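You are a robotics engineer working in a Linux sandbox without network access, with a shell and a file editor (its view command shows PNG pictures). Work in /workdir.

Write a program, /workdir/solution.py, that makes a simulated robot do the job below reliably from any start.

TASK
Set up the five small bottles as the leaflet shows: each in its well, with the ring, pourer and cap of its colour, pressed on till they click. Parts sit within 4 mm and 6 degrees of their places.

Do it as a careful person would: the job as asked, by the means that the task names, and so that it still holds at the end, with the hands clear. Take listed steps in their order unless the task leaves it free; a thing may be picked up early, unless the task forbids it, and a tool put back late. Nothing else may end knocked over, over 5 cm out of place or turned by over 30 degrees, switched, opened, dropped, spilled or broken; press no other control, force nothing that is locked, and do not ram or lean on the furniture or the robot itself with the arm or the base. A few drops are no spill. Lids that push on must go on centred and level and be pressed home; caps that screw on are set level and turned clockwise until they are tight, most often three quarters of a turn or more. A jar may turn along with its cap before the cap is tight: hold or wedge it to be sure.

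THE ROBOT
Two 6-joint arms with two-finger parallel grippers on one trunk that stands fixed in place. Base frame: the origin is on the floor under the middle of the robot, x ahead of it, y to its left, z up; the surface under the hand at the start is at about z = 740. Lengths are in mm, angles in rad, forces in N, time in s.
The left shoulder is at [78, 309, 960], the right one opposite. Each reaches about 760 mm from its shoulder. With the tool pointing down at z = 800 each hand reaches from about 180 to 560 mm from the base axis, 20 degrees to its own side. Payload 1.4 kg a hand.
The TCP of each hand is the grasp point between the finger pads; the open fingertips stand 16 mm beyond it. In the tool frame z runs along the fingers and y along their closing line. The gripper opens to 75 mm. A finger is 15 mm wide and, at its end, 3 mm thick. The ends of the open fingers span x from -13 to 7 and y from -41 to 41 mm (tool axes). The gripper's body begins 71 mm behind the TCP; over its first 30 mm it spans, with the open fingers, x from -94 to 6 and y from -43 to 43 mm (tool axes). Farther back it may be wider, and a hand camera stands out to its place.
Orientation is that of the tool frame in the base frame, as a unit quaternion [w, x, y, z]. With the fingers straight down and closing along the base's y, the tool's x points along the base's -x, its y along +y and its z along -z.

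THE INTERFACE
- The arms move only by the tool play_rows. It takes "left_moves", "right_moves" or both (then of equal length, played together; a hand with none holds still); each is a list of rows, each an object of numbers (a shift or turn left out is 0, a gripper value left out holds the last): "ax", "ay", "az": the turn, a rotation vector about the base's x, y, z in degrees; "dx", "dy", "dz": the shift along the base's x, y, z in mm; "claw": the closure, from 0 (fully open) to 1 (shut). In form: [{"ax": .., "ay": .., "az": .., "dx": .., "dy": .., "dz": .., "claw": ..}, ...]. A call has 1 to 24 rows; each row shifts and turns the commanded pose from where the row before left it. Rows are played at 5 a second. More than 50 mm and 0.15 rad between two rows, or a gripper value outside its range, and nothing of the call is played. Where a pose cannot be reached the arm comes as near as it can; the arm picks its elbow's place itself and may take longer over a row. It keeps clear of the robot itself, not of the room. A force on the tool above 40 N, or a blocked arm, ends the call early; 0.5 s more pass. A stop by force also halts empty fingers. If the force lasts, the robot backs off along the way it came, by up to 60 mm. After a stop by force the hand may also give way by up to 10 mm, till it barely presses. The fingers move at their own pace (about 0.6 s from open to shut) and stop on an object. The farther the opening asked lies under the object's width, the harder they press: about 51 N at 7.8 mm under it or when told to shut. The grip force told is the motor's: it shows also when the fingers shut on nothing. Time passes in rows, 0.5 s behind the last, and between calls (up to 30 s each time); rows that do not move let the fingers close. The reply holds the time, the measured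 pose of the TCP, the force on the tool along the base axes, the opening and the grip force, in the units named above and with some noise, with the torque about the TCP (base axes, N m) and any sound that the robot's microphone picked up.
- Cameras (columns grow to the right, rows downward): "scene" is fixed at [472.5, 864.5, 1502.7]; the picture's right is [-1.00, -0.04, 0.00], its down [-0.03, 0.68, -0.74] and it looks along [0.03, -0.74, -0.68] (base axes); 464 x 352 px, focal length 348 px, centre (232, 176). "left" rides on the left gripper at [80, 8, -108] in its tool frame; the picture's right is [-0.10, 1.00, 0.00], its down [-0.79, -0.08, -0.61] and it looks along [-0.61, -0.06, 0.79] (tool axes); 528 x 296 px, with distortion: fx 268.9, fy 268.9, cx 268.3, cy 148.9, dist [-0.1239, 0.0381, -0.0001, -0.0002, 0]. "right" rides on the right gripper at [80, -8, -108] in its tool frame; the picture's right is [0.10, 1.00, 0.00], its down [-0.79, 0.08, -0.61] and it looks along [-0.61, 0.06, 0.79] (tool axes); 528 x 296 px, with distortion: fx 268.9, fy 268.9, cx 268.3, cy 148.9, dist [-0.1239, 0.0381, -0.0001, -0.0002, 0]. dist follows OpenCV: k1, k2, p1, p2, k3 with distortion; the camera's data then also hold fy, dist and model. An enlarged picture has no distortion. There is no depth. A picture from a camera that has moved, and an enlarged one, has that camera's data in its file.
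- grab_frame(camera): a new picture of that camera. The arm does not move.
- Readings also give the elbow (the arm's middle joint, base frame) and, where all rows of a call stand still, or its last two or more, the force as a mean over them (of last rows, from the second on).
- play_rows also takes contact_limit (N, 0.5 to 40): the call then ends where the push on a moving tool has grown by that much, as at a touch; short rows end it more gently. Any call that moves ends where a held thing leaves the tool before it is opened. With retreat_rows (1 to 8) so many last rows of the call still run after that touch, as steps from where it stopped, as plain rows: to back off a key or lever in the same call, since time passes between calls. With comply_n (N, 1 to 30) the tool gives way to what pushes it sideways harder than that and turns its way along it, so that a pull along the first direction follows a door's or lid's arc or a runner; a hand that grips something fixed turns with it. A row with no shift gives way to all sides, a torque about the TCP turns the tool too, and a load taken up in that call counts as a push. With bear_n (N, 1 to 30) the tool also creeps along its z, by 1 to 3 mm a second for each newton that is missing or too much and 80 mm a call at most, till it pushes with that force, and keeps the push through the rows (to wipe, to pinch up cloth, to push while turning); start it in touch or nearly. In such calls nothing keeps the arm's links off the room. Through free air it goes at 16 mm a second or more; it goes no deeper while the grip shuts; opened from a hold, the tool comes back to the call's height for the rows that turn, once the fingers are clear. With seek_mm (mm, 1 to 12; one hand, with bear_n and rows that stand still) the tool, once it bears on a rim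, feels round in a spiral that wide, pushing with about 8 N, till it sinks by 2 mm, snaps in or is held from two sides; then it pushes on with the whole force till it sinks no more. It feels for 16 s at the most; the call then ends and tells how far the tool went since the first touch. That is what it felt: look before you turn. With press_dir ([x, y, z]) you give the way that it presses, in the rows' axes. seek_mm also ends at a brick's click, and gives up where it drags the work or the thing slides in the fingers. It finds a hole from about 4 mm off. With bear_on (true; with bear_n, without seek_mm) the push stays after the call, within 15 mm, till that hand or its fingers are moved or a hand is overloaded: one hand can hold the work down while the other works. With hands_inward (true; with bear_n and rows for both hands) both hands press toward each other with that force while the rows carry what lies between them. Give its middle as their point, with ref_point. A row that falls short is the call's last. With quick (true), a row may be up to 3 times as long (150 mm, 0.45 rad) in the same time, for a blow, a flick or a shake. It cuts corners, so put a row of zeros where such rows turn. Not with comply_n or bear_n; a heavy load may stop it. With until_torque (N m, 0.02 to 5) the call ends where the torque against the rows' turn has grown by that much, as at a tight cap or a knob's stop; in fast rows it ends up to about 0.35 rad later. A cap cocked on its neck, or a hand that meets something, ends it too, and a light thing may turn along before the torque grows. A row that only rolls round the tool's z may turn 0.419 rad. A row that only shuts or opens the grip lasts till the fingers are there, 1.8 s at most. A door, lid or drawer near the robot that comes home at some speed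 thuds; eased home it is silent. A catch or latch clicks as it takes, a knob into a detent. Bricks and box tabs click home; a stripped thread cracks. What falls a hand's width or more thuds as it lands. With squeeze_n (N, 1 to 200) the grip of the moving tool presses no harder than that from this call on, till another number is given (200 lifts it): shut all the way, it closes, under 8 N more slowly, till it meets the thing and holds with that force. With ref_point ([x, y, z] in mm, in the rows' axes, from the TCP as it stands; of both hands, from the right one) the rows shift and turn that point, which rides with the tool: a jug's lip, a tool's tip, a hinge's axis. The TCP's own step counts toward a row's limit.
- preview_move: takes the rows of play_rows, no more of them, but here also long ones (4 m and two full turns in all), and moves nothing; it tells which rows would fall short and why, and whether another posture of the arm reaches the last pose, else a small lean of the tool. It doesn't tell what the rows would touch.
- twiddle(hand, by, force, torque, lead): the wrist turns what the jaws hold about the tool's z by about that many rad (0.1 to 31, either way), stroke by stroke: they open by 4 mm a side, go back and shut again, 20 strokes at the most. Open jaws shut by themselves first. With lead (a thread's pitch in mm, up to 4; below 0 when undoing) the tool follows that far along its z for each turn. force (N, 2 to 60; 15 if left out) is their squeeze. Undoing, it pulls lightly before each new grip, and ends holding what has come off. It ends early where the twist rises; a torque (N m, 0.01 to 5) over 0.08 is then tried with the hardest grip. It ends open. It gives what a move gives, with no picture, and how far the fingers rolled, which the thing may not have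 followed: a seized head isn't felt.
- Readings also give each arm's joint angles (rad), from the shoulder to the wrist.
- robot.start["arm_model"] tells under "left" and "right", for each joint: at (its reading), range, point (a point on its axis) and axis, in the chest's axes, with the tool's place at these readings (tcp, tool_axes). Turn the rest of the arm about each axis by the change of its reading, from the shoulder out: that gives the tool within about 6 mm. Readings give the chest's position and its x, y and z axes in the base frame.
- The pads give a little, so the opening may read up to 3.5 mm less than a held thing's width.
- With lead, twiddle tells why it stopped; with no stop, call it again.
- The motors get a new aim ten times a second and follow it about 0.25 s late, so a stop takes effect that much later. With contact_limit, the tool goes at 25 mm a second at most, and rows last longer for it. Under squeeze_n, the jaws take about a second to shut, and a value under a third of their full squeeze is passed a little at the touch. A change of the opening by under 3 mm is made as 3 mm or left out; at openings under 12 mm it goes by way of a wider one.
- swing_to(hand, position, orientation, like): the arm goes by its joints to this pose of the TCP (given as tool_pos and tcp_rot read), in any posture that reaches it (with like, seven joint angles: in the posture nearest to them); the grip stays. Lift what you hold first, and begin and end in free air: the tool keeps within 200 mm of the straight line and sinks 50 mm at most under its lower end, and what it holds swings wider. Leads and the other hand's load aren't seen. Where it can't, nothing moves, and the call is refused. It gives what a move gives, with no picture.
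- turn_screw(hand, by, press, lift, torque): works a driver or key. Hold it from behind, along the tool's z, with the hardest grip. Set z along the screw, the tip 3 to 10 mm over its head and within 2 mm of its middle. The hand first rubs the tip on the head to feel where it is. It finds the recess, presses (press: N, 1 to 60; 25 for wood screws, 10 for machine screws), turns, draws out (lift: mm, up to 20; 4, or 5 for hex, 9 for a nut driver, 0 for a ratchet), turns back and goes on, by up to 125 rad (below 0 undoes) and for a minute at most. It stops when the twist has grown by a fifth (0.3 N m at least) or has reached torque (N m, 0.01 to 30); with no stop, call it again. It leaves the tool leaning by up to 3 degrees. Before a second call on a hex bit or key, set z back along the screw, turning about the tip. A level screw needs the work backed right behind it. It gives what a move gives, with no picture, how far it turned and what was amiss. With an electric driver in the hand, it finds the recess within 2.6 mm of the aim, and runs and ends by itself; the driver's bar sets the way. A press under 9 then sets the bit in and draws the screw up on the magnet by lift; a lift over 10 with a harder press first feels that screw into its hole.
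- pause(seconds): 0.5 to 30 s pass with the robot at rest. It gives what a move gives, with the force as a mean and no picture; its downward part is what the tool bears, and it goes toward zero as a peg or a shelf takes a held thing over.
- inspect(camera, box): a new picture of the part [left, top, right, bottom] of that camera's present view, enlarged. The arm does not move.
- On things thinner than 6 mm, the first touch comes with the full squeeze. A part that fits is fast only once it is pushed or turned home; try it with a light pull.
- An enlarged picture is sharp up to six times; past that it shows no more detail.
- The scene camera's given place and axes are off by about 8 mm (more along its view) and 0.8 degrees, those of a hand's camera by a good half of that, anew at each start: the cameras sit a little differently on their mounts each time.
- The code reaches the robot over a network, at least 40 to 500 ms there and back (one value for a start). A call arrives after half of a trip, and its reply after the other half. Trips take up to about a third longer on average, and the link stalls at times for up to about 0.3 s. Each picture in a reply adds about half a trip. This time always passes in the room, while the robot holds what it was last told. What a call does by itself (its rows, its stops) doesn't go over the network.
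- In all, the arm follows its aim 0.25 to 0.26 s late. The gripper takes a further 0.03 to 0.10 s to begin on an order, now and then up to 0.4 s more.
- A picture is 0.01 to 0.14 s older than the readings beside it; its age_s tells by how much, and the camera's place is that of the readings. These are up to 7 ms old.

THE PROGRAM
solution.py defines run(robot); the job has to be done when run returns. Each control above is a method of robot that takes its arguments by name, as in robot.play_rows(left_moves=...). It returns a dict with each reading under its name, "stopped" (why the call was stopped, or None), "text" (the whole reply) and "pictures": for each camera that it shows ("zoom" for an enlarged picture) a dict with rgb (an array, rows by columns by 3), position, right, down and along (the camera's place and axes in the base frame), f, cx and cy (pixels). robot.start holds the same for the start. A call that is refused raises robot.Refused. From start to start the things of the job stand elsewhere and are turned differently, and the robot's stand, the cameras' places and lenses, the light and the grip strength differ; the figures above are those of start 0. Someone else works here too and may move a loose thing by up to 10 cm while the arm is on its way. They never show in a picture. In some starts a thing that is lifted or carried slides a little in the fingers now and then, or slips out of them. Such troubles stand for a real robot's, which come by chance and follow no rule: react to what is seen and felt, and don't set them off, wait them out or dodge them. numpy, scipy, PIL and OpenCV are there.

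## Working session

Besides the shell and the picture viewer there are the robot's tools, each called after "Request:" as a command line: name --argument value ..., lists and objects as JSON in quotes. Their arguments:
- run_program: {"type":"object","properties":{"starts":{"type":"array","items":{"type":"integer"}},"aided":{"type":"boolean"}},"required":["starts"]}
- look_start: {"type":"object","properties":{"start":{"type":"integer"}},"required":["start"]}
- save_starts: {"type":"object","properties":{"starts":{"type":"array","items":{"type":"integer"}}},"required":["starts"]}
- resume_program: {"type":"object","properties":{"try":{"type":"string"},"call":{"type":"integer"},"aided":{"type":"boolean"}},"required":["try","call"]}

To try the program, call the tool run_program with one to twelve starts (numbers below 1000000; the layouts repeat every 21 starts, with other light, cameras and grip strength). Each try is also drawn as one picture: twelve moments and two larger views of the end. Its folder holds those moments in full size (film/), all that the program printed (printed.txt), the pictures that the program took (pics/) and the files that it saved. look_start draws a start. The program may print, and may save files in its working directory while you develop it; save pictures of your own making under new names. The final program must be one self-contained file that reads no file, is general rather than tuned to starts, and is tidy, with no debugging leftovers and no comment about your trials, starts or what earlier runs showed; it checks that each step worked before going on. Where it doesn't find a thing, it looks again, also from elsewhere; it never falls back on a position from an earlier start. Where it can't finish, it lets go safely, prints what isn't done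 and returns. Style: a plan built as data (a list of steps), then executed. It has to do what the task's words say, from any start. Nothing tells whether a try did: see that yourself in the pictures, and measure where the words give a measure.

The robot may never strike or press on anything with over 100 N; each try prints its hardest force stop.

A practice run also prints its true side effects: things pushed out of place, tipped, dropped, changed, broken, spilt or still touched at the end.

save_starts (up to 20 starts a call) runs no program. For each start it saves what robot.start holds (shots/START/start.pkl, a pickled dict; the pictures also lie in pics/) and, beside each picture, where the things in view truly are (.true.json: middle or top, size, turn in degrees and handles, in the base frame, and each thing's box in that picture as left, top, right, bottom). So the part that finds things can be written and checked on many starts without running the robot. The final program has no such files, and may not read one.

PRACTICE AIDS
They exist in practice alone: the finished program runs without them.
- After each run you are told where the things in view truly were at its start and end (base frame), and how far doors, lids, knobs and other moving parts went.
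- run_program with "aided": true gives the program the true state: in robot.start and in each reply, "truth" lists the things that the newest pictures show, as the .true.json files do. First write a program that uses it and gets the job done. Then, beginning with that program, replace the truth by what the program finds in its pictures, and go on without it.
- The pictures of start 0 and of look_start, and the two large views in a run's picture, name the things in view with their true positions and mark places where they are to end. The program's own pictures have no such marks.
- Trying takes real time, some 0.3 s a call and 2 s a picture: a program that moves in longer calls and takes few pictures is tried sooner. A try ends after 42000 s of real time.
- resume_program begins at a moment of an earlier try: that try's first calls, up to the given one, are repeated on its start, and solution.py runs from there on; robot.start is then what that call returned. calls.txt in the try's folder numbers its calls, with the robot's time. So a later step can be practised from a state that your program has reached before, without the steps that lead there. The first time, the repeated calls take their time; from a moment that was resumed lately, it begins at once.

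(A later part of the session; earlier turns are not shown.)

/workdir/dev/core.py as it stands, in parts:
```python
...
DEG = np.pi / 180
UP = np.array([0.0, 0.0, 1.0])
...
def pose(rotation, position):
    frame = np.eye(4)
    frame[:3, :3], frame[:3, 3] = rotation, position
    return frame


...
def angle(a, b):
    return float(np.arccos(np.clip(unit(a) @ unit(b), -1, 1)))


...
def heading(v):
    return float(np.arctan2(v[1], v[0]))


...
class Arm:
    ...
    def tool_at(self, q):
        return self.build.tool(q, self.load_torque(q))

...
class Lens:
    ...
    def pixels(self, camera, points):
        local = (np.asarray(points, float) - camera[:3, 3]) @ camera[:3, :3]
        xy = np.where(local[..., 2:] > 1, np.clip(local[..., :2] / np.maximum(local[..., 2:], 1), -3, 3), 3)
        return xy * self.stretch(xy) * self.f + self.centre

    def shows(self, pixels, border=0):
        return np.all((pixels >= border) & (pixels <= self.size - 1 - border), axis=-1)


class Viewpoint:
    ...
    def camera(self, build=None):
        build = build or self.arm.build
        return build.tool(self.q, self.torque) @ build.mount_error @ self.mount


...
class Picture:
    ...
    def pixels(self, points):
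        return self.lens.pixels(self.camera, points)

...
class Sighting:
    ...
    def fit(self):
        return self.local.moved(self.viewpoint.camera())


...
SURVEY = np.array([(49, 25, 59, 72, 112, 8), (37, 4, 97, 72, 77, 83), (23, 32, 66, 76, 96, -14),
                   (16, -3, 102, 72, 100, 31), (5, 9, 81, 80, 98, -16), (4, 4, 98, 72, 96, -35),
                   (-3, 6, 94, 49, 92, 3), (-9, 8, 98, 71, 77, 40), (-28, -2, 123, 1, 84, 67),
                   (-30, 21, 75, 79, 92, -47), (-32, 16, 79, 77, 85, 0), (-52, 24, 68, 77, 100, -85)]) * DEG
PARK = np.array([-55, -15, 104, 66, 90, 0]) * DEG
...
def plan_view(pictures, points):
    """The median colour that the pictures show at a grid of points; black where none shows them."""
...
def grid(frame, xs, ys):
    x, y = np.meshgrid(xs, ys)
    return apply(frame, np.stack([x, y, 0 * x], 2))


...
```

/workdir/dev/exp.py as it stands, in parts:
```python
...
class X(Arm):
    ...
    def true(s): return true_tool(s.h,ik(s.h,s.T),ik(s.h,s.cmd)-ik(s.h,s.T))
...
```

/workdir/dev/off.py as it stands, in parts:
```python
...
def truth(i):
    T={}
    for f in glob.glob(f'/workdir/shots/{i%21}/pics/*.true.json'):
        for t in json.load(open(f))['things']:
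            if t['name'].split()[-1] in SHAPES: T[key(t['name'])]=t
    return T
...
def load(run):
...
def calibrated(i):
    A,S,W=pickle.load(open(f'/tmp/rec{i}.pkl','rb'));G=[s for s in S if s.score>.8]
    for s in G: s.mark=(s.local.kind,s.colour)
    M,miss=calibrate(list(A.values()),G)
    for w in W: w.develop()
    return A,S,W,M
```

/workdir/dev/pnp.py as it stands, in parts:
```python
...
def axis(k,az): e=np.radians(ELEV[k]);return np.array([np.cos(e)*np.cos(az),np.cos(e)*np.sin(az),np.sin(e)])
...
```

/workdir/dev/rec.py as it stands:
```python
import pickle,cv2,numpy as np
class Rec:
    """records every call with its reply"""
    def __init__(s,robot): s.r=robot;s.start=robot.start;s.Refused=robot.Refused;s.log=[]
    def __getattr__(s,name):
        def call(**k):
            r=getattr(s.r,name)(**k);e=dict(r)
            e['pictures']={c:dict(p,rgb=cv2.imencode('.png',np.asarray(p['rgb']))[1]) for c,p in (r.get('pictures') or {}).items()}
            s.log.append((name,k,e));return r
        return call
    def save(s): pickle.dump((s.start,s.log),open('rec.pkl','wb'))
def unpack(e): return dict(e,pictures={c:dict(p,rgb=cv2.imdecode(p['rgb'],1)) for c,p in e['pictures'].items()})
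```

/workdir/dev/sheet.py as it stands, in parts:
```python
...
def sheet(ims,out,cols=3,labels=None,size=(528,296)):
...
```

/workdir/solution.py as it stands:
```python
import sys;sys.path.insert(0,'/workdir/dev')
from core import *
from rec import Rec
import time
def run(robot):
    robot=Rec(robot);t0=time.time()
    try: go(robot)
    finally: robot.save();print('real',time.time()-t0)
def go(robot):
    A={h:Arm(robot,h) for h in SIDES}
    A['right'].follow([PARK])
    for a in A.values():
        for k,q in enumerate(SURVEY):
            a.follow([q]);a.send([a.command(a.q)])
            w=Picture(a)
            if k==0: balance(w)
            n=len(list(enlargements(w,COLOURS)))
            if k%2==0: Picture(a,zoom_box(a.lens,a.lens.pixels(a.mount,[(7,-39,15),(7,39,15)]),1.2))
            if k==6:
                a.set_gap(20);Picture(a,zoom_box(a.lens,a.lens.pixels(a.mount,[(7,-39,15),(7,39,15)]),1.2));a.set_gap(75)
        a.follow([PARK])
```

```bash
cd /workdir; cat dev/exp2.py; for r in 016 025 026 028 029; do echo "=== $r"; cat runs/${r}_start0/solution.py; done
```

```text
import sys;sys.path.insert(0,'/workdir/dev')
from core import *
import pickle
from cal0 import CAL,pix
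np.set_printoptions(precision=2,suppress=True,linewidth=200)
class X(Arm):
    log=[]
    def __init__(s,robot,name,dq=None):
        now=robot.start;s.start=robot.start=pickle.load(open('/workdir/shots/0/start.pkl','rb'))
        super().__init__(robot,name);c=CAL[name];robot.start=now;s.read(now);s.reply=now
        s.aim=chain(s.side,s.q+(0 if dq is None else np.radians(dq)))[0]
        s.build=Build(s.side,np.r_[np.radians(c['off']),np.radians(c['g'][1:5])/1e3,c['base'],np.radians(c['baser']),c['mp'],np.radians(c['mr'])])
    def az(s,p): return heading(np.array(p)-arm_foot(s.side))
    def to(s,T,**k):
        q=s.solve(T);assert q is not None,T
        s.follow([q],**k)
    def say(s,tag):
        T=s.tool;r=s.reply;extra=[l for l in r['text'].split('\n') if not l.startswith(('left_','right_','chest','time_s','left joints','right joints'))]
        print(tag,'t',r['time_s'],'p',T[:3,3],'tilt %.1f'%(angle(T[:3,2],-UP)/DEG),'dq',(joints_for(s.side,s.aim)-s.q)/DEG,'F',s.force,'gap',s.gap,extra or '')
    def snap(s,tag,P=None,w=200,cam=None,names=()):
        cam=cam or s.name
        if P is None: r=s.robot.grab_frame(camera=cam)
        else:
            if cam=='scene': p=s.start['pictures']['scene']
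            else:
                C=s.camera_at(s.tool);p=dict(s.start['pictures'][cam],position=C[:3,3],right=C[:3,0],down=C[:3,1],along=C[:3,2])
            u,v=pix(p,np.array(P,float))[0];H,W=p['rgb'].shape[:2];hh=w*H/W;u=np.clip(u,w/2,W-w/2);v=np.clip(v,hh/2,H-hh/2)
            r=s.robot.inspect(camera=cam,box=[int(u-w/2),int(v-hh/2),int(u+w/2),int(v+hh/2)])
        p=list(r['pictures'].values())[0];T={t['name']:t for t in r.get('truth') or []}
        s.log.append(dict(tag=tag,h=s.name,cam=cam,pic=p,q=s.q.copy(),gap=s.gap,tool=s.tool,truth=T))
        out=[]
        for n in names:
            t=[t for k,t in T.items() if n in k];out.append(np.array(t[0]['centre']) if t else None)
            if t: print('   truth',tag,t[0]['name'],t[0]['centre'],'tilt',t[0]['tilt'],t[0]['foot_top_z'])
        return out
    def save(s): pickle.dump(s.log,open('log.pkl','wb'))
    def drop(s,dz,rows=4):
        d=np.zeros(6);d[1]=dz/abs(jacobian(s.side,s.q)[2,1]);q=s.q.copy()
        s.send([s.command(q+d*k/rows,np.sign(d)) for k in range(0,rows+1)])
def up(T,d): return shifted(T,UP*d)
def back(T,d): return shifted(T,-T[:3,2]*d)
def lying_grasp(f,h,t0,beyond):
    """tool pose for a lying part: top toward tool -x, lean t0"""
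    az=heading(f.axis);R=tool_axes(az,t0)
    return pose(R,f.origin+h*f.axis-beyond*R[:,2])
def zoomfit(a,colour,guess,shift=8,swing=.2,rise=.2,reach=8,beside=(),tag='z',extra=None):
    cam=a.camera_at(a.tool);pts=rim_points(guess)
    if extra is not None: pts=np.vstack([pts,extra])
    pic=Picture(a,zoom_box(a.lens,a.lens.pixels(cam,pts),1.6))
    f=refind(pic,colour,guess,shift,swing,rise,reach,beside)
    if f: f=refind(pic,colour,f,shift,swing,rise,2.,beside)
    a.log.append(dict(tag=tag,h=a.name,q=a.q.copy(),gap=a.gap,raw=pic.raw,lens=pic.lens,camera=pic.camera,fit=f,guess=guess,colour=colour))
    if f: print('   fit',tag,f.kind,f.origin,'axis',f.axis,'mis %.2f cov %.0f'%(f.misfit,f.covered),'sd',np.sqrt(np.diag(f.spread)))
    else: print('   fit',tag,'none')
    return f,pic
def moved(T,f): return Fit(f.kind,apply(T,f.origin),T[:3,:3]@f.axis)
def chatty(robot,all=False):
    f=robot.play_rows
    def g(**k):
        r=f(**k);extra=[l for l in r['text'].split('\n') if l.strip() and not l.startswith(('left_','right_','chest','time_s','left joints','right joints'))]
        if extra or all: print('   >>',r['time_s'],len(k.get('left_moves') or k.get('right_moves')),extra)
        return r
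    robot.play_rows=g
def look(a,colour,guess,border=2.2):
    cam=a.camera_at(a.tool);pic=Picture(a,zoom_box(a.lens,a.lens.pixels(cam,rim_points(guess)),border))
    r=[recognise(pic,m,lambda p,c:[TABLE],2.,(guess.kind,)) for m in pic.blobs(colour,150)]
    sc,f=max(r,key=lambda x:x[0]);print('   look %.2f'%sc,f.origin,f.axis,'az %.0f'%(heading(f.axis)/DEG),'mis %.2f'%f.misfit)
    return f
=== 016
import sys;sys.path.insert(0,'/workdir/dev')
from exp2 import *
def run(robot):
    L=X(robot,'left')
    try: go(L)
    finally: L.save()
def go(L):
    B=np.array([584,357,740.]);W=np.array([563.3,12.5,745.5]);tilt=50*DEG
    G=pose(tool_axes(L.az(B),tilt),B+[0,0,148])
    L.to(up(back(G,40),40));L.line(G);L.say('near');L.settle(G);L.say('at bottle')
    L.set_gap(0);L.say('closed');G=L.tool;inh=inverse(G)@pose(np.eye(3),B)
    L.weight=3.5;L.weight_at=apply(inh,[0,0,65])
    L.line(up(G,170));L.say('lifted');L.snap('c',B+[0,0,250],120,cam='scene',names=['cordial']);print(apply(L.tool@inh,[0,0,77]))
    a=L.az(W);lean=rot(np.cross(UP,level(a))*6*DEG);turn=rot_z(a-L.az(B))
    P=pose(turn,W)@inverse(inh);P1=pose(lean@turn,W+[0,0,30]-2*level(a))@inverse(inh)
    L.to(up(P,165));L.line(P1);L.say('near');L.settle(P1);L.say('above');L.snap('d',W+[0,0,80],120,cam='scene',names=['cordial']);print(apply(L.tool@inh,[0,0,77]))
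    L.line(up(P1,-16),speed=6,learn=False);L.say('down');L.snap('d',W+[0,0,80],120,cam='scene',names=['cordial'])
    L.line(up(P,6),speed=8,learn=False);L.say('upright')
    L.weight=0;L.line(up(P,-3),speed=8,learn=False);L.say('seat');print(P[:3,3])
    L.snap('e',W+[0,0,80],120,cam='scene',names=['cordial'])
    L.set_gap(50);L.say('open');L.line(up(back(P,40),40));Bc,=L.snap('f',W+[0,0,80],120,cam='scene',names=['cordial'])
    tilt=40*DEG
    B=np.array([443,374,740.]);G=pose(tool_axes(L.az(B),tilt),B+[0,0,18.5]-2*level(L.az(B)))
    L.to(up(back(P,80),100));L.to(up(G,220));L.line(up(G,30));L.settle(up(G,30),2);L.line(G,speed=10);L.say('near');L.settle(G);L.say('at ring')
    L.set_gap(0);L.say('closed');L.line(up(G,220))
    P=pose(tool_axes(L.az(W),tilt),np.r_[Bc[:2],899.5+6+18.5]-2*level(L.az(W)))
    L.to(up(P,40));L.line(P);L.say('near');L.settle(P);L.say('above')
    for i in range(8):
        r,b=L.snap('i',L.tool[:3,3],400,names=['green neck','cordial']);e=(b if b is not None else Bc)+[0,0,77+8+6]-r
        if norm(e[:2])<.5 and abs(e[2])<4: break
        L.trim(e,1.)
    for i in range(3): L.drop(5);L.say('drop')
    L.snap('k',L.tool[:3,3],400,names=['green neck','cordial'])
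    L.line(up(L.tool,-20),speed=5,learn=False);L.say('down');L.snap('k',L.tool[:3,3],400,names=['green neck','cordial'])
    for F in [3,6,9,12,15,18,22,26,30]:
        L.push(L.q,-F*UP,(0,0,12));L.say('push%d'%F)
        if 'click' in L.reply['text']: break
    L.snap('k',L.tool[:3,3],400,names=['green neck','cordial'])
    L.push(L.q,0*UP);L.say('relax');L.set_gap(55);L.line(up(back(L.tool,40),40));L.snap('m',W+[0,0,150],78,cam='scene',names=['cordial','green neck'])
=== 025
import sys;sys.path.insert(0,'/workdir/dev')
from exp2 import *
def run(robot):
    chatty(robot)
    L=X(robot,'left');R=X(robot,'right');L.restart()
    try: go(L,R)
    finally: L.save()
def go(L,R):
    W=np.array([562,13,745.5]);a=L.az(W)
    f=Fit('pourer',np.array([486,350,755.8]),level(103*DEG)*np.cos(18*DEG)-UP*np.sin(18*DEG));t0=-28*DEG
    L.set_gap(75);f=look(L,'green',f,3);L.robot.pause(seconds=2);f=look(L,'green',f)
    G=lying_grasp(f,14,t0,7);L.line(up(G,40));f=look(L,'green',f);L.set_gap(42)
    G=lying_grasp(f,14,t0,7);print(G)
    L.line(up(G,12));L.settle(up(G,12));L.line(G,speed=6);L.say('at');L.settle(G,tries=2);L.say('at');L.snap('at',L.tool[:3,3],160)
    L.set_gap(0);L.say('closed')
    g,_=zoomfit(L,'green',f,3,.2,.2,4,tag='closed')
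    inh=moved(inverse(L.tool),g or f)
    L.line(up(L.tool,50));L.to(pose(tool_axes(10*DEG,50*DEG),[480,350,1000]));L.to(pose(tool_axes(-20*DEG,60*DEG),[500,100,1030]));L.say('lifted')
    g,_=zoomfit(L,'green',moved(L.tool,inh),3,.2,.2,4,tag='held');inh=moved(inverse(L.tool),g);print('in hand',inh.origin,inh.axis)
    # place orientation
    tilt=np.arctan2(-inh.axis[0],-inh.axis[2]);Rm=tool_axes(a,tilt);Rm=turn_onto(Rm@inh.axis,UP)@Rm
    P=pose(Rm,np.r_[W[:2],899.5+20+8]-Rm@inh.origin);print('tilt',tilt/DEG)
    L.to(up(back(P,50),40));L.line(P);L.settle(P);L.say('above')
    L.snap('w');L.snap('s',W+[0,0,170],78,cam='scene',names=['cordial','green neck','green pourer'])
    ring=Fit('ring',np.r_[W[:2],871.5],UP);pr=moved(L.tool,inh)
    zoomfit(L,'green',ring,3,.03,.03,5,beside=[pr],extra=rim_points(pr))
    zoomfit(L,'green',pr,3,.1,.1,5,beside=[ring])
=== 026
import sys;sys.path.insert(0,'/workdir/dev')
from exp2 import *
def run(robot):
    chatty(robot)
    L=X(robot,'left');R=X(robot,'right');L.restart()
    try: go(L,R)
    finally: L.save()
def go(L,R):
    W=np.array([562,13,745.5]);a=L.az(W)
    inh=Fit('pourer',np.array([12.47,.97,8.55]),unit([-0.9873, -0.0003, -0.1591]))
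    tilt=np.arctan2(-inh.axis[0],-inh.axis[2]);Rm=tool_axes(a,tilt);Rm=turn_onto(Rm@inh.axis,UP)@Rm
    P=pose(Rm,np.r_[W[:2],899.5+20+6]-Rm@inh.origin);print('tilt',tilt/DEG)
    L.to(up(P,25));L.line(P);L.settle(P);L.say('above')
    for i in range(6):
        ring=Fit('ring',np.r_[W[:2],872.5],UP);pr=moved(L.tool,inh)
        r,pic=zoomfit(L,'green',ring,3,.02,.02,4,beside=[pr],extra=rim_points(pr)[:36])
        g=refind(pic,'green',pr,1,.02,.02,2,[r]);print('   held',g.origin-pr.origin,g.misfit)
        e=r.origin+UP*(28+6)-(pr.origin-20*pr.axis);print('   e',e)
        L.snap('s',W+[0,0,160],78,cam='scene',names=['cordial','green neck','green pourer'])
        if norm(e[:2])<.6: break
        L.trim(e*[1,1,.3],1.)
    for i in range(4): L.drop(4);L.say('drop');L.snap('k',L.tool[:3,3]-15*UP,300,names=['cordial','green neck','green pourer'])
    L.line(up(L.tool,-14),speed=4,learn=False);L.say('down');L.snap('k',L.tool[:3,3]-15*UP,300,names=['cordial','green neck','green pourer'])
    for F in [2,4,6,8,10]:
        L.push(L.q,-F*UP,inh.origin);L.say('push%d'%F)
        if 'click' in L.reply['text']: break
    L.snap('k',L.tool[:3,3]-15*UP,300,names=['cordial','green neck','green pourer'])
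    L.push(L.q,0*UP);L.say('relax');L.set_gap(45);L.line(up(back(L.tool,40),10));L.snap('m',W+[0,0,150],78,cam='scene',names=['cordial','green neck','green pourer']);L.snap('k',W+[0,0,160],300)
=== 028
import sys;sys.path.insert(0,'/workdir/dev')
from exp2 import *
def run(robot):
    chatty(robot)
    L=X(robot,'left')
    try: L.restart();go(L)
    finally: L.save()
def go(L):
    W=np.array([562,13,745.5]);a=L.az(W);N=['cordial','green pourer','green dust']
    L.line(up(back(L.tool,10),10)) if L.solve(up(back(L.tool,10),10)) is not None else 0
    L.to(pose(tool_axes(a,35*DEG),[470,70,980]))
    f=Fit('cap',np.array([324,78,749.]),level(32*DEG));t0=-20*DEG
    G=lying_grasp(f,20,t0,9);L.to(up(G,90));L.set_gap(60);L.line(up(G,45));f=look(L,'green',f,3);L.set_gap(32)
    f.origin[2]=749.3;G=lying_grasp(f,20,t0,10)
    L.line(up(G,12));L.settle(up(G,12));L.line(G,speed=6);L.say('at');L.snap('at',L.tool[:3,3],160,names=N)
    L.set_gap(0);L.say('closed')
    g,_=zoomfit(L,'green',f,3,.2,.2,4,tag='closed')
    inh=moved(inverse(L.tool),g or f);print(inh.origin,inh.axis.round(4))
    L.line(up(L.tool,90));L.to(pose(tool_axes(a,60*DEG),[450,70,1000]));L.say('lifted')
    tilt=np.arctan2(-inh.axis[0],-inh.axis[2]);Rm=tool_axes(a,tilt);Rm=turn_onto(Rm@inh.axis,UP)@Rm
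    P=pose(Rm,np.r_[W[:2],899.5+41+6]-Rm@inh.origin);print('tilt',tilt/DEG)
    L.to(up(P,25));L.line(P);L.settle(P);L.say('above')
    for i in range(6):
        po=Fit('pourer',np.r_[W[:2],899.5],UP);pr=moved(L.tool,inh)
        r,pic=zoomfit(L,'green',po,3,.02,.02,4,beside=[pr],extra=rim_points(pr)[:36])
        g=refind(pic,'green',pr,1,.02,.02,2,[r]);print('   held',pr.origin,g.origin-pr.origin,g.misfit)
        e=r.origin+UP*(41+6)-pr.origin;print('   e',e)
        L.snap('s',W+[0,0,200],78,cam='scene',names=N)
        if norm(e[:2])<.6: break
        L.trim(e*[1,1,.3],1.)
    for i in range(4): L.drop(4);L.say('drop');L.snap('k',L.tool[:3,3]-15*UP,300,names=N[2:])
    L.line(up(L.tool,-20),speed=4,learn=False);L.say('down');L.snap('k',L.tool[:3,3]-15*UP,300,names=N[2:])
    for F in [2,4,6,8,10,12]:
        L.push(L.q,-F*UP,inh.origin);L.say('push%d'%F)
        if 'heard' in L.reply['text']: break
    L.snap('k',L.tool[:3,3]-15*UP,300,names=N)
    L.push(L.q,0*UP);L.say('relax');L.set_gap(45);L.line(up(back(L.tool,40),10));L.snap('m',W+[0,0,180],78,cam='scene',names=N);L.snap('k',W+[0,0,180],300)
=== 029
import sys;sys.path.insert(0,'/workdir/dev')
from exp2 import *
def run(robot):
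    chatty(robot)
    L=X(robot,'left')
    try: L.restart();go(L)
    finally: L.save()
def go(L):
    W=np.array([562,13,745.5]);a=L.az(W);N=['cordial','green pourer','green dust','green neck']
    L.set_gap(70);L.line(pose(tool_axes(a,72*DEG),np.r_[W[:2],908]-40*level(a)));L.snap('k',W+[0,0,128],130);L.snap('k',W+[0,0,165],130)
    L.line(pose(tool_axes(a,72*DEG),np.r_[W[:2],955]-40*level(a)));L.snap('k',W+[0,0,165],130)
    for tilt in range(20,60):
        Rm=tool_axes(a,tilt*DEG);G=pose(Rm,np.r_[W[:2],918+12]-3*level(a)-Rm@[7,0,15])
        if L.solve(up(G,10)) is not None: break
    print('tilt',tilt)
    L.line(shifted(G,-25*level(a)));L.set_gap(36);L.line(G,speed=6);L.say('at');L.snap('k',W+[0,0,185],200)
    L.set_gap(0);L.say('closed');L.snap('k',W+[0,0,185],200,names=N)
    for F in range(6,38,2):
        L.push(L.q,-F*UP,(2,0,12));L.say('push%d'%F)
        if 'heard' in L.reply['text']: break
    L.snap('k',W+[0,0,185],200,names=N)
    L.push(L.q,0*UP);L.say('relax');L.set_gap(60);L.line(shifted(G,-30*level(a)));L.snap('m',W+[0,0,170],78,cam='scene',names=N)
    L.line(pose(tool_axes(a,72*DEG),np.r_[W[:2],955]-40*level(a)));L.snap('k',W+[0,0,165],130)
```

```bash
cd /workdir; cat dev/t6.py dev/t9.py dev/t11.py dev/sheet.py; ls /tmp/rec*.pkl; ls shots/0 shots/0/pics; python3 -c "
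import json,glob
f=sorted(glob.glob('shots/0/pics/*.true.json'))[0]
print(json.dumps(json.load(open(f)))[:1500])"
```

```text
from off import *
for i in map(int,sys.argv[1:]):
    rb,A=load(RUNS[i]);out=[];first=set();W=[]
    for a in rb.views(A):
        w=Picture(a)
        if a not in first: balance(w);first.add(a)
        for c,p,m in enlargements(w,COLOURS):
            sc,f=recognise(p,m,[TABLE],12.)
            if f: out.append(Sighting(c,p.viewpoint,f.moved(inverse(p.camera)),sc));out[-1].rays=p.outline(filled(m,.16) if f.kind=="bottle" else m)[0];out[-1].f=p.lens.f
        w.image=w.tint=None;W.append(w)
    for a in A.values(): a.robot=None
    pickle.dump((A,out,W),open(f'/tmp/rec{i}.pkl','wb'))
from off import *
R=[];N=[]
for i in sorted(RUNS):
    A,S,W=pickle.load(open(f'/tmp/rec{i}.pkl','rb'));T=truth(i);t0=time.time()
    G=[s for s in S if s.score>.8]
    for s in G: s.mark=(s.local.kind,s.colour)
    M,miss=calibrate(list(A.values()),G)
    K=[k for k in M if k in T and k[0]!='pourer'];P=np.array([M[k][:2] for k in K]);Q=np.array([T[k]['centre'][:2] for k in K])
    u,_,v=np.linalg.svd((P-P.mean(0)).T@(Q-Q.mean(0)));E=(P-P.mean(0))@(u@v)-(Q-Q.mean(0))
    print(i,len(G),'marks',len(M),'miss',np.percentile(miss,[50,90,100]),'err',np.percentile(np.linalg.norm(E,axis=1),[50,90,100]),'scale %.4f'%(np.std(P-P.mean(0))/np.std(Q-Q.mean(0))),'%.1fs'%(time.time()-t0),'lost',[(k,c,max([s.score for s in S if (s.local.kind,s.colour)==(k,c)]+[0])) for k in SHAPES for c in COLOURS if (k,c) not in M])
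    N+=[(a.build.numbers-a.usual)/Build.SPREAD for a in A.values()]
    for s in G:
        C=s.viewpoint.camera();d=apply(inverse(C),M[s.mark]);R.append((s.local.kind,s.colour,norm(s.local.middle)/norm(d)-1,norm(d),s.fit.middle[2]-s.local.rested(s.fit.middle).middle[2],np.arcsin(s.fit.axis[2])-s.local.rest[1]))
for k in SHAPES:
    print(k,[(c,'%.1f+-%.1f'%(100*np.median(x:=[r[2] for r in R if r[:2]==(k,c)]),100*np.std(x))) for c in COLOURS],'rise',np.percentile([r[5]/DEG for r in R if r[0]==k],[10,50,90]))
print(np.mean(N,0));print(np.std(N,0))
from off import *
ims=[];R=[]
for i in sorted(RUNS):
    A,S,W,M=calibrated(i);t0=time.time()
    (s1,r),(s2,b)=find_rack(W),find_block(W);s3,l=find_leaflet(W,r)
    def d(F): return np.r_[F[:2,3],heading(F[:3,0])/DEG]
    print(i,'rack %.2f'%s1,d(r),'left only',d(inverse(r)@find_rack(W[:12])[1]),'block %.2f'%s2,d(inverse(r)@b),'leaf %.2f'%s3,d(inverse(r)@l),'%.0fs'%(time.time()-t0))
    R.append([plan_view(W,grid(r,np.arange(-230,230,.5),np.arange(50,-80,-.5))),plan_view(W,grid(b,np.arange(-230,230,.5),np.arange(50,-50,-.5))),plan_view(W,grid(l@pose(rot_x(65*DEG),0),np.arange(-230,230,.5),np.arange(300,-20,-1.)))])
im=np.vstack([np.median([x[k] for x in R],0) for k in range(3)]).clip(0,255).astype(np.uint8)
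im[::8,60::40]=(255,0,0);im[20:540:40,::8]=(255,0,0)
cv2.imwrite('pics/sheet.png',cv2.resize(im,None,fx=1.5,fy=1.5)[...,::-1])
import sys,glob
from PIL import Image,ImageDraw
def sheet(ims,out,cols=3,labels=None,size=(528,296)):
    W=Image.new('RGB',(size[0]*cols,size[1]*((len(ims)+cols-1)//cols)))
    for i,im in enumerate(ims):
        im=Image.open(im).convert('RGB') if isinstance(im,str) else Image.fromarray(im)
        k=min(size[0]/im.width,size[1]/im.height)
        if abs(k-1)>1e-3: im=im.resize((int(im.width*k),int(im.height*k)),Image.LANCZOS)
        if labels: ImageDraw.Draw(im).text((3,2),str(labels[i]),fill=(255,255,0),stroke_width=1,stroke_fill=(0,0,0))
        W.paste(im,(size[0]*(i%cols),size[1]*(i//cols)))
    W.save(out)
if __name__=='__main__':
    fs=sorted(glob.glob(sys.argv[1]+'/pics/*.png'))
    lo=int(sys.argv[2]) if len(sys.argv)>2 else 1; hi=int(sys.argv[3]) if len(sys.argv)>3 else 99999
    fs=[f for f in fs if lo<=int(f.split('/')[-1].split('_')[0])<=hi]
    cols=int(sys.argv[4]) if len(sys.argv)>4 else 3
    w=int(sys.argv[5]) if len(sys.argv)>5 else 528
    sheet(fs,'/workdir/pics/sheet.png',cols,[f.split('/')[-1][:-4] for f in fs],(w,w*296//528))
    print(len(fs))
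/tmp/rec0.pkl
/tmp/rec1.pkl
/tmp/rec10.pkl
/tmp/rec12.pkl
/tmp/rec14.pkl
/tmp/rec17.pkl
/tmp/rec5.pkl
/tmp/rec7.pkl
shots/0:
pics
start.pkl

shots/0/pics:
000_left.json
000_left.png
000_left.true.json
000_right.json
000_right.png
000_right.true.json
000_scene.json
000_scene.png
000_scene.true.json
{"time_s": 0.0, "things": [{"name": "small vodka bottle", "centre": [493.0, -267.0, 817.0], "size": [50.0, 50.0, 154.0], "yaw": 54.0, "tilt": 0, "foot_top_z": [740.0, 894.0]}, {"name": "orange neck ring", "centre": [729.0, 266.0, 748.0], "size": [38.0, 36.0, 16.0], "yaw": 53.0, "tilt": 0, "foot_top_z": [740.0, 756.0]}, {"name": "small schnapps bottle", "centre": [478.0, 210.0, 817.0], "size": [50.0, 50.0, 154.0], "yaw": 88.0, "tilt": 0, "foot_top_z": [740.0, 894.0], "box": [107, 137, 161, 221]}, {"name": "red neck ring", "centre": [790.0, 394.0, 748.0], "size": [38.0, 36.0, 16.0], "yaw": -34.0, "tilt": 0, "foot_top_z": [740.0, 756.0], "box": [254, 230, 269, 243]}, {"name": "small puree bottle", "centre": [563.0, -225.0, 817.0], "size": [50.0, 50.0, 154.0], "yaw": 180.0, "tilt": 0, "foot_top_z": [740.0, 894.0]}, {"name": "purple neck ring", "centre": [382.0, 52.0, 748.0], "size": [38.0, 36.0, 16.0], "yaw": -104.0, "tilt": 0, "foot_top_z": [740.0, 756.0], "box": [25, 103, 54, 128]}, {"name": "small cordial bottle", "centre": [584.0, 357.0, 817.0], "size": [50.0, 50.0, 154.0], "yaw": 92.0, "tilt": 0, "foot_top_z": [740.0, 894.0], "box": [217, 172, 246, 251]}, {"name": "green neck ring", "centre": [443.0, 374.0, 748.0], "size": [38.0, 36.0, 16.0], "yaw": -179.0, "tilt": 0, "foot_top_z": [740.0, 756.0], "box": [219, 114, 241, 137]}, {"name": "small syrup bottle", "centre": [551.0, 459.0, 817.0], "size": [50.0, 50.0, 154.0], "yaw": -14.0, "tilt": 0, "foot_top_z": [740.0, 894.0], "b
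```

View /workdir/start0/pics/000_scene.png

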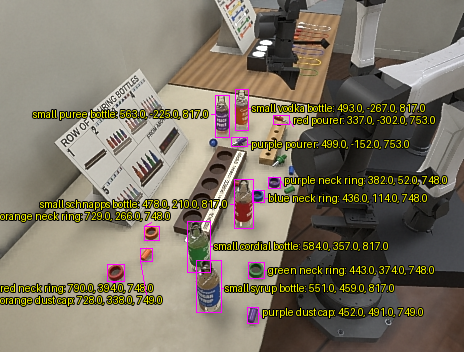

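```bash
cd /workdir; cat > dev/t12.py <<'E'
from off import *
for i in (0,1,5):
    A,S,W,M=calibrated(i);T=truth(i)
    for k in M:
        if k[0] in('pourer','cap') and k in T:
            s=max([s for s in S if s.mark==k],key=lambda s:s.score)
            print(i,k,'az %.0f rise %.0f'%(heading(s.fit.axis)/DEG,np.arcsin(s.fit.axis[2])/DEG),T[k]['yaw'],T[k]['tilt'],T[k]['size'],s.fit.middle-T[k]['centre'])
for i in range(20):
    T=truth(i);print(i,len(T),[ (k[0][0]+k[1][0],int(min(np.hypot(t['centre'][0]-60,t['centre'][1]-300*s) for s in(1,-1)))) for k,t in T.items() if k[0]!='bottle' and min(np.hypot(t['centre'][0]-60,t['centre'][1]-300*s) for s in(1,-1))>520])
A,S,W,M=calibrated(1);A2,S2,W2,M2=calibrated(12)
xs,ys=np.arange(100,900,2.),np.arange(-700,900,2.)
ims=[plan_view(w,grid(pose(np.eye(3),(0,0,740)),xs,ys)).transpose(1,0,2)[::-1,::-1] for w in (W,W2)]
cv2.imwrite('pics/sheet.png',np.vstack(ims).clip(0,255).astype(np.uint8)[...,::-1])
E
python3 dev/t12.py
```

```text
0 ('pourer', 'purple') az 15 rise -18 -172.0 108 [31.0, 31.0, 61.0] [-1.19 -2.8   5.39]
0 ('pourer', 'red') az 170 rise -18 111.0 108 [31.0, 31.0, 61.0] [20.1  -1.    2.99]
0 ('cap', 'red') az 174 rise -4 176.0 92 [19.0, 19.0, 31.0] [ 7.59 -3.5   2.59]
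0 ('cap', 'orange') az 65 rise -3 66.0 92 [19.0, 19.0, 31.0] [ 4.54 -0.56  2.36]
0 ('cap', 'purple') az 74 rise -3 74.0 92 [19.0, 19.0, 31.0] [ 4.25 -3.59  3.88]
0 ('pourer', 'orange') az 132 rise -21 102.0 110 [31.0, 31.0, 61.0] [15.96 -7.55  5.  ]
1 ('cap', 'orange') az -58 rise -1 -58.0 92 [19.0, 19.0, 31.0] [ 2.03  1.64 -2.07]
1 ('cap', 'purple') az 139 rise -3 140.0 92 [19.0, 19.0, 31.0] [ 4.85  3.93 -3.92]
1 ('pourer', 'purple') az -112 rise -19 -113.0 108 [31.0, 31.0, 61.0] [ 5.65 13.85  4.31]
1 ('pourer', 'orange') az 161 rise -19 -149.0 108 [31.0, 31.0, 61.0] [11.11 -2.54  4.63]
1 ('cap', 'red') az -99 rise -4 -101.0 92 [19.0, 19.0, 31.0] [ 1.83  4.11 -1.74]
1 ('pourer', 'red') az 106 rise -19 45.0 108 [31.0, 31.0, 61.0] [ 4.15 -8.99  5.68]
5 ('pourer', 'orange') az -68 rise -18 -10.0 108 [31.0, 31.0, 61.0] [-4.03  8.48  3.71]
5 ('pourer', 'purple') az -142 rise -18 -175.0 108 [31.0, 31.0, 61.0] [8.23 7.05 4.08]
5 ('cap', 'purple') az 39 rise -3 39.0 92 [19.0, 19.0, 31.0] [-0.22 -0.45  0.07]
5 ('cap', 'orange') az -113 rise -3 -113.0 92 [19.0, 19.0, 31.0] [-0.26  0.08  1.08]
5 ('cap', 'red') az -6 rise 1 -7.0 92 [19.0, 19.0, 31.0] [-0.05  1.42  3.8 ]
5 ('pourer', 'red') az 144 rise -19 111.0 108 [31.0, 31.0, 61.0] [ 8.75 -6.1  -0.62]
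0 16 [('ro', 669), ('rr', 736), ('co', 669)]
1 16 [('rr', 653), ('rp', 590)]
2 16 [('rr', 644), ('pp', 534), ('cp', 599)]
3 16 [('rr', 611), ('cr', 588)]
4 16 [('rg', 579), ('co', 600)]
5 16 [('rg', 560), ('co', 589)]
6 16 [('rp', 531), ('rg', 594), ('co', 541)]
7 16 [('rr', 521), ('co', 542)]
8 16 [('rr', 595)]
9 16 [('cr', 563)]
10 16 [('rr', 545), ('pr', 558), ('cr', 568), ('cp', 539)]
11 16 [('rg', 601), ('co', 567), ('pp', 594)]
12 16 []
13 16 [('rp', 577), ('rg', 640)]
14 16 [('rg', 588)]
15 16 [('co', 615)]
16 16 []
17 16 [('cp', 574), ('pg', 539)]
18 16 [('cp', 568)]
19 16 [('ro', 595), ('rr', 542), ('rg', 584)]
```

View /workdir/pics/sheet.png

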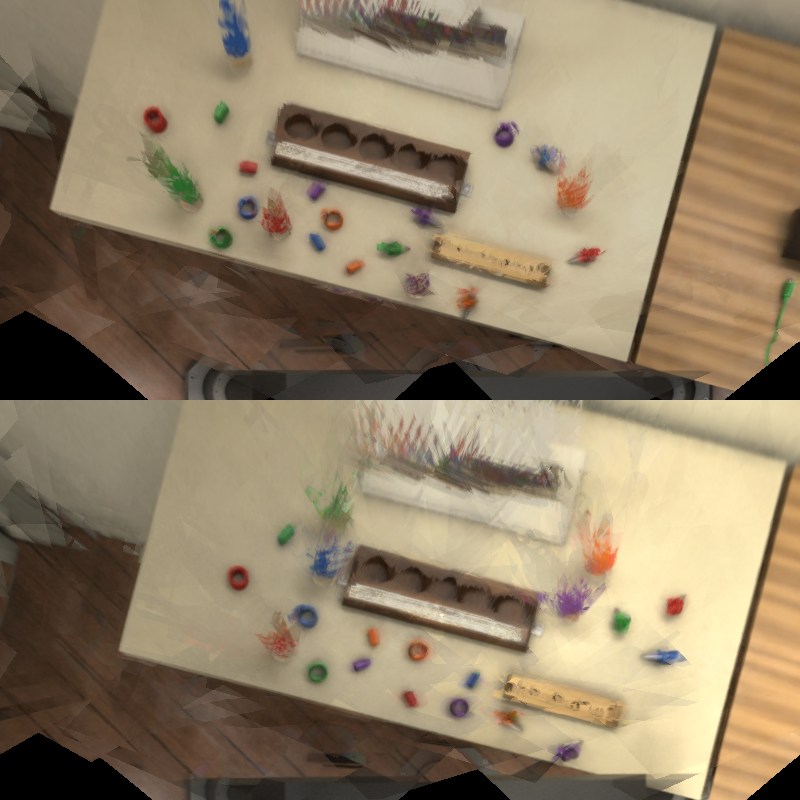

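```bash
cd /workdir; cat > dev/t13.py <<'E'
from off import *
A,S,W,M=calibrated(12)
for a in A.values(): print([ (a.tool_at(q)[:3,3].round(), round(angle(a.tool_at(q)[:3,2],-UP)/DEG)) for q in list(SURVEY)+[PARK]])
ims=[]
for w in W:
    p=w.pixels(np.array([(120,y,860) for y in range(-400,401,100)]))
    if w.lens.shows(p).sum()>=2:
        im=(np.clip(w.raw/255,0,1)**.5*255).astype(np.uint8).copy()
        for (x,z,c) in ((165,885,(255,0,0)),(130,885,(0,255,0)),(165,810,(255,255,0))):
            P=w.pixels(np.array([(x,y,z) for y in range(-440,441,20)]))
            for u in P[w.lens.shows(P)]: cv2.circle(im,tuple(u.round().astype(int).tolist()),1,c,-1)
        ims.append(im);print(w.camera[:3,3])
sheet(ims[:9],'pics/sheet.png',3)
E
python3 dev/t13.py
```

```text
[(array([ 376.,   31., 1051.]), 29), (array([ 256.,   58., 1008.]), 13), (array([423., 180., 967.]), 6), (array([299., 240., 999.]), 11), (array([ 356.,  311., 1039.]), 10), (array([330., 325., 992.]), 6), (array([ 433.,  325., 1004.]), 27), (array([344., 281., 981.]), 13), (array([471., 455., 996.]), 54), (array([338., 505., 999.]), 2), (array([ 339.,  457., 1008.]), 7), (array([ 250.,  661., 1021.]), 12), (array([ 201.,  499., 1038.]), 21)]
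[(array([ 372.,  -16., 1057.]), 33), (array([ 256.,  -48., 1009.]), 13), (array([ 427., -170.,  969.]), 10), (array([ 305., -235., 1002.]), 15), (array([ 362., -308., 1042.]), 14), (array([ 336., -323.,  994.]), 10), (array([ 439., -322., 1012.]), 31), (array([ 348., -281.,  981.]), 12), (array([ 473., -455., 1010.]), 58), (array([ 344., -510., 1001.]), 6), (array([ 344., -463., 1009.]), 9), (array([ 254., -670., 1024.]), 15), (array([ 201., -511., 1042.]), 25)]
[ 202.73   28.91 1130.55]
```

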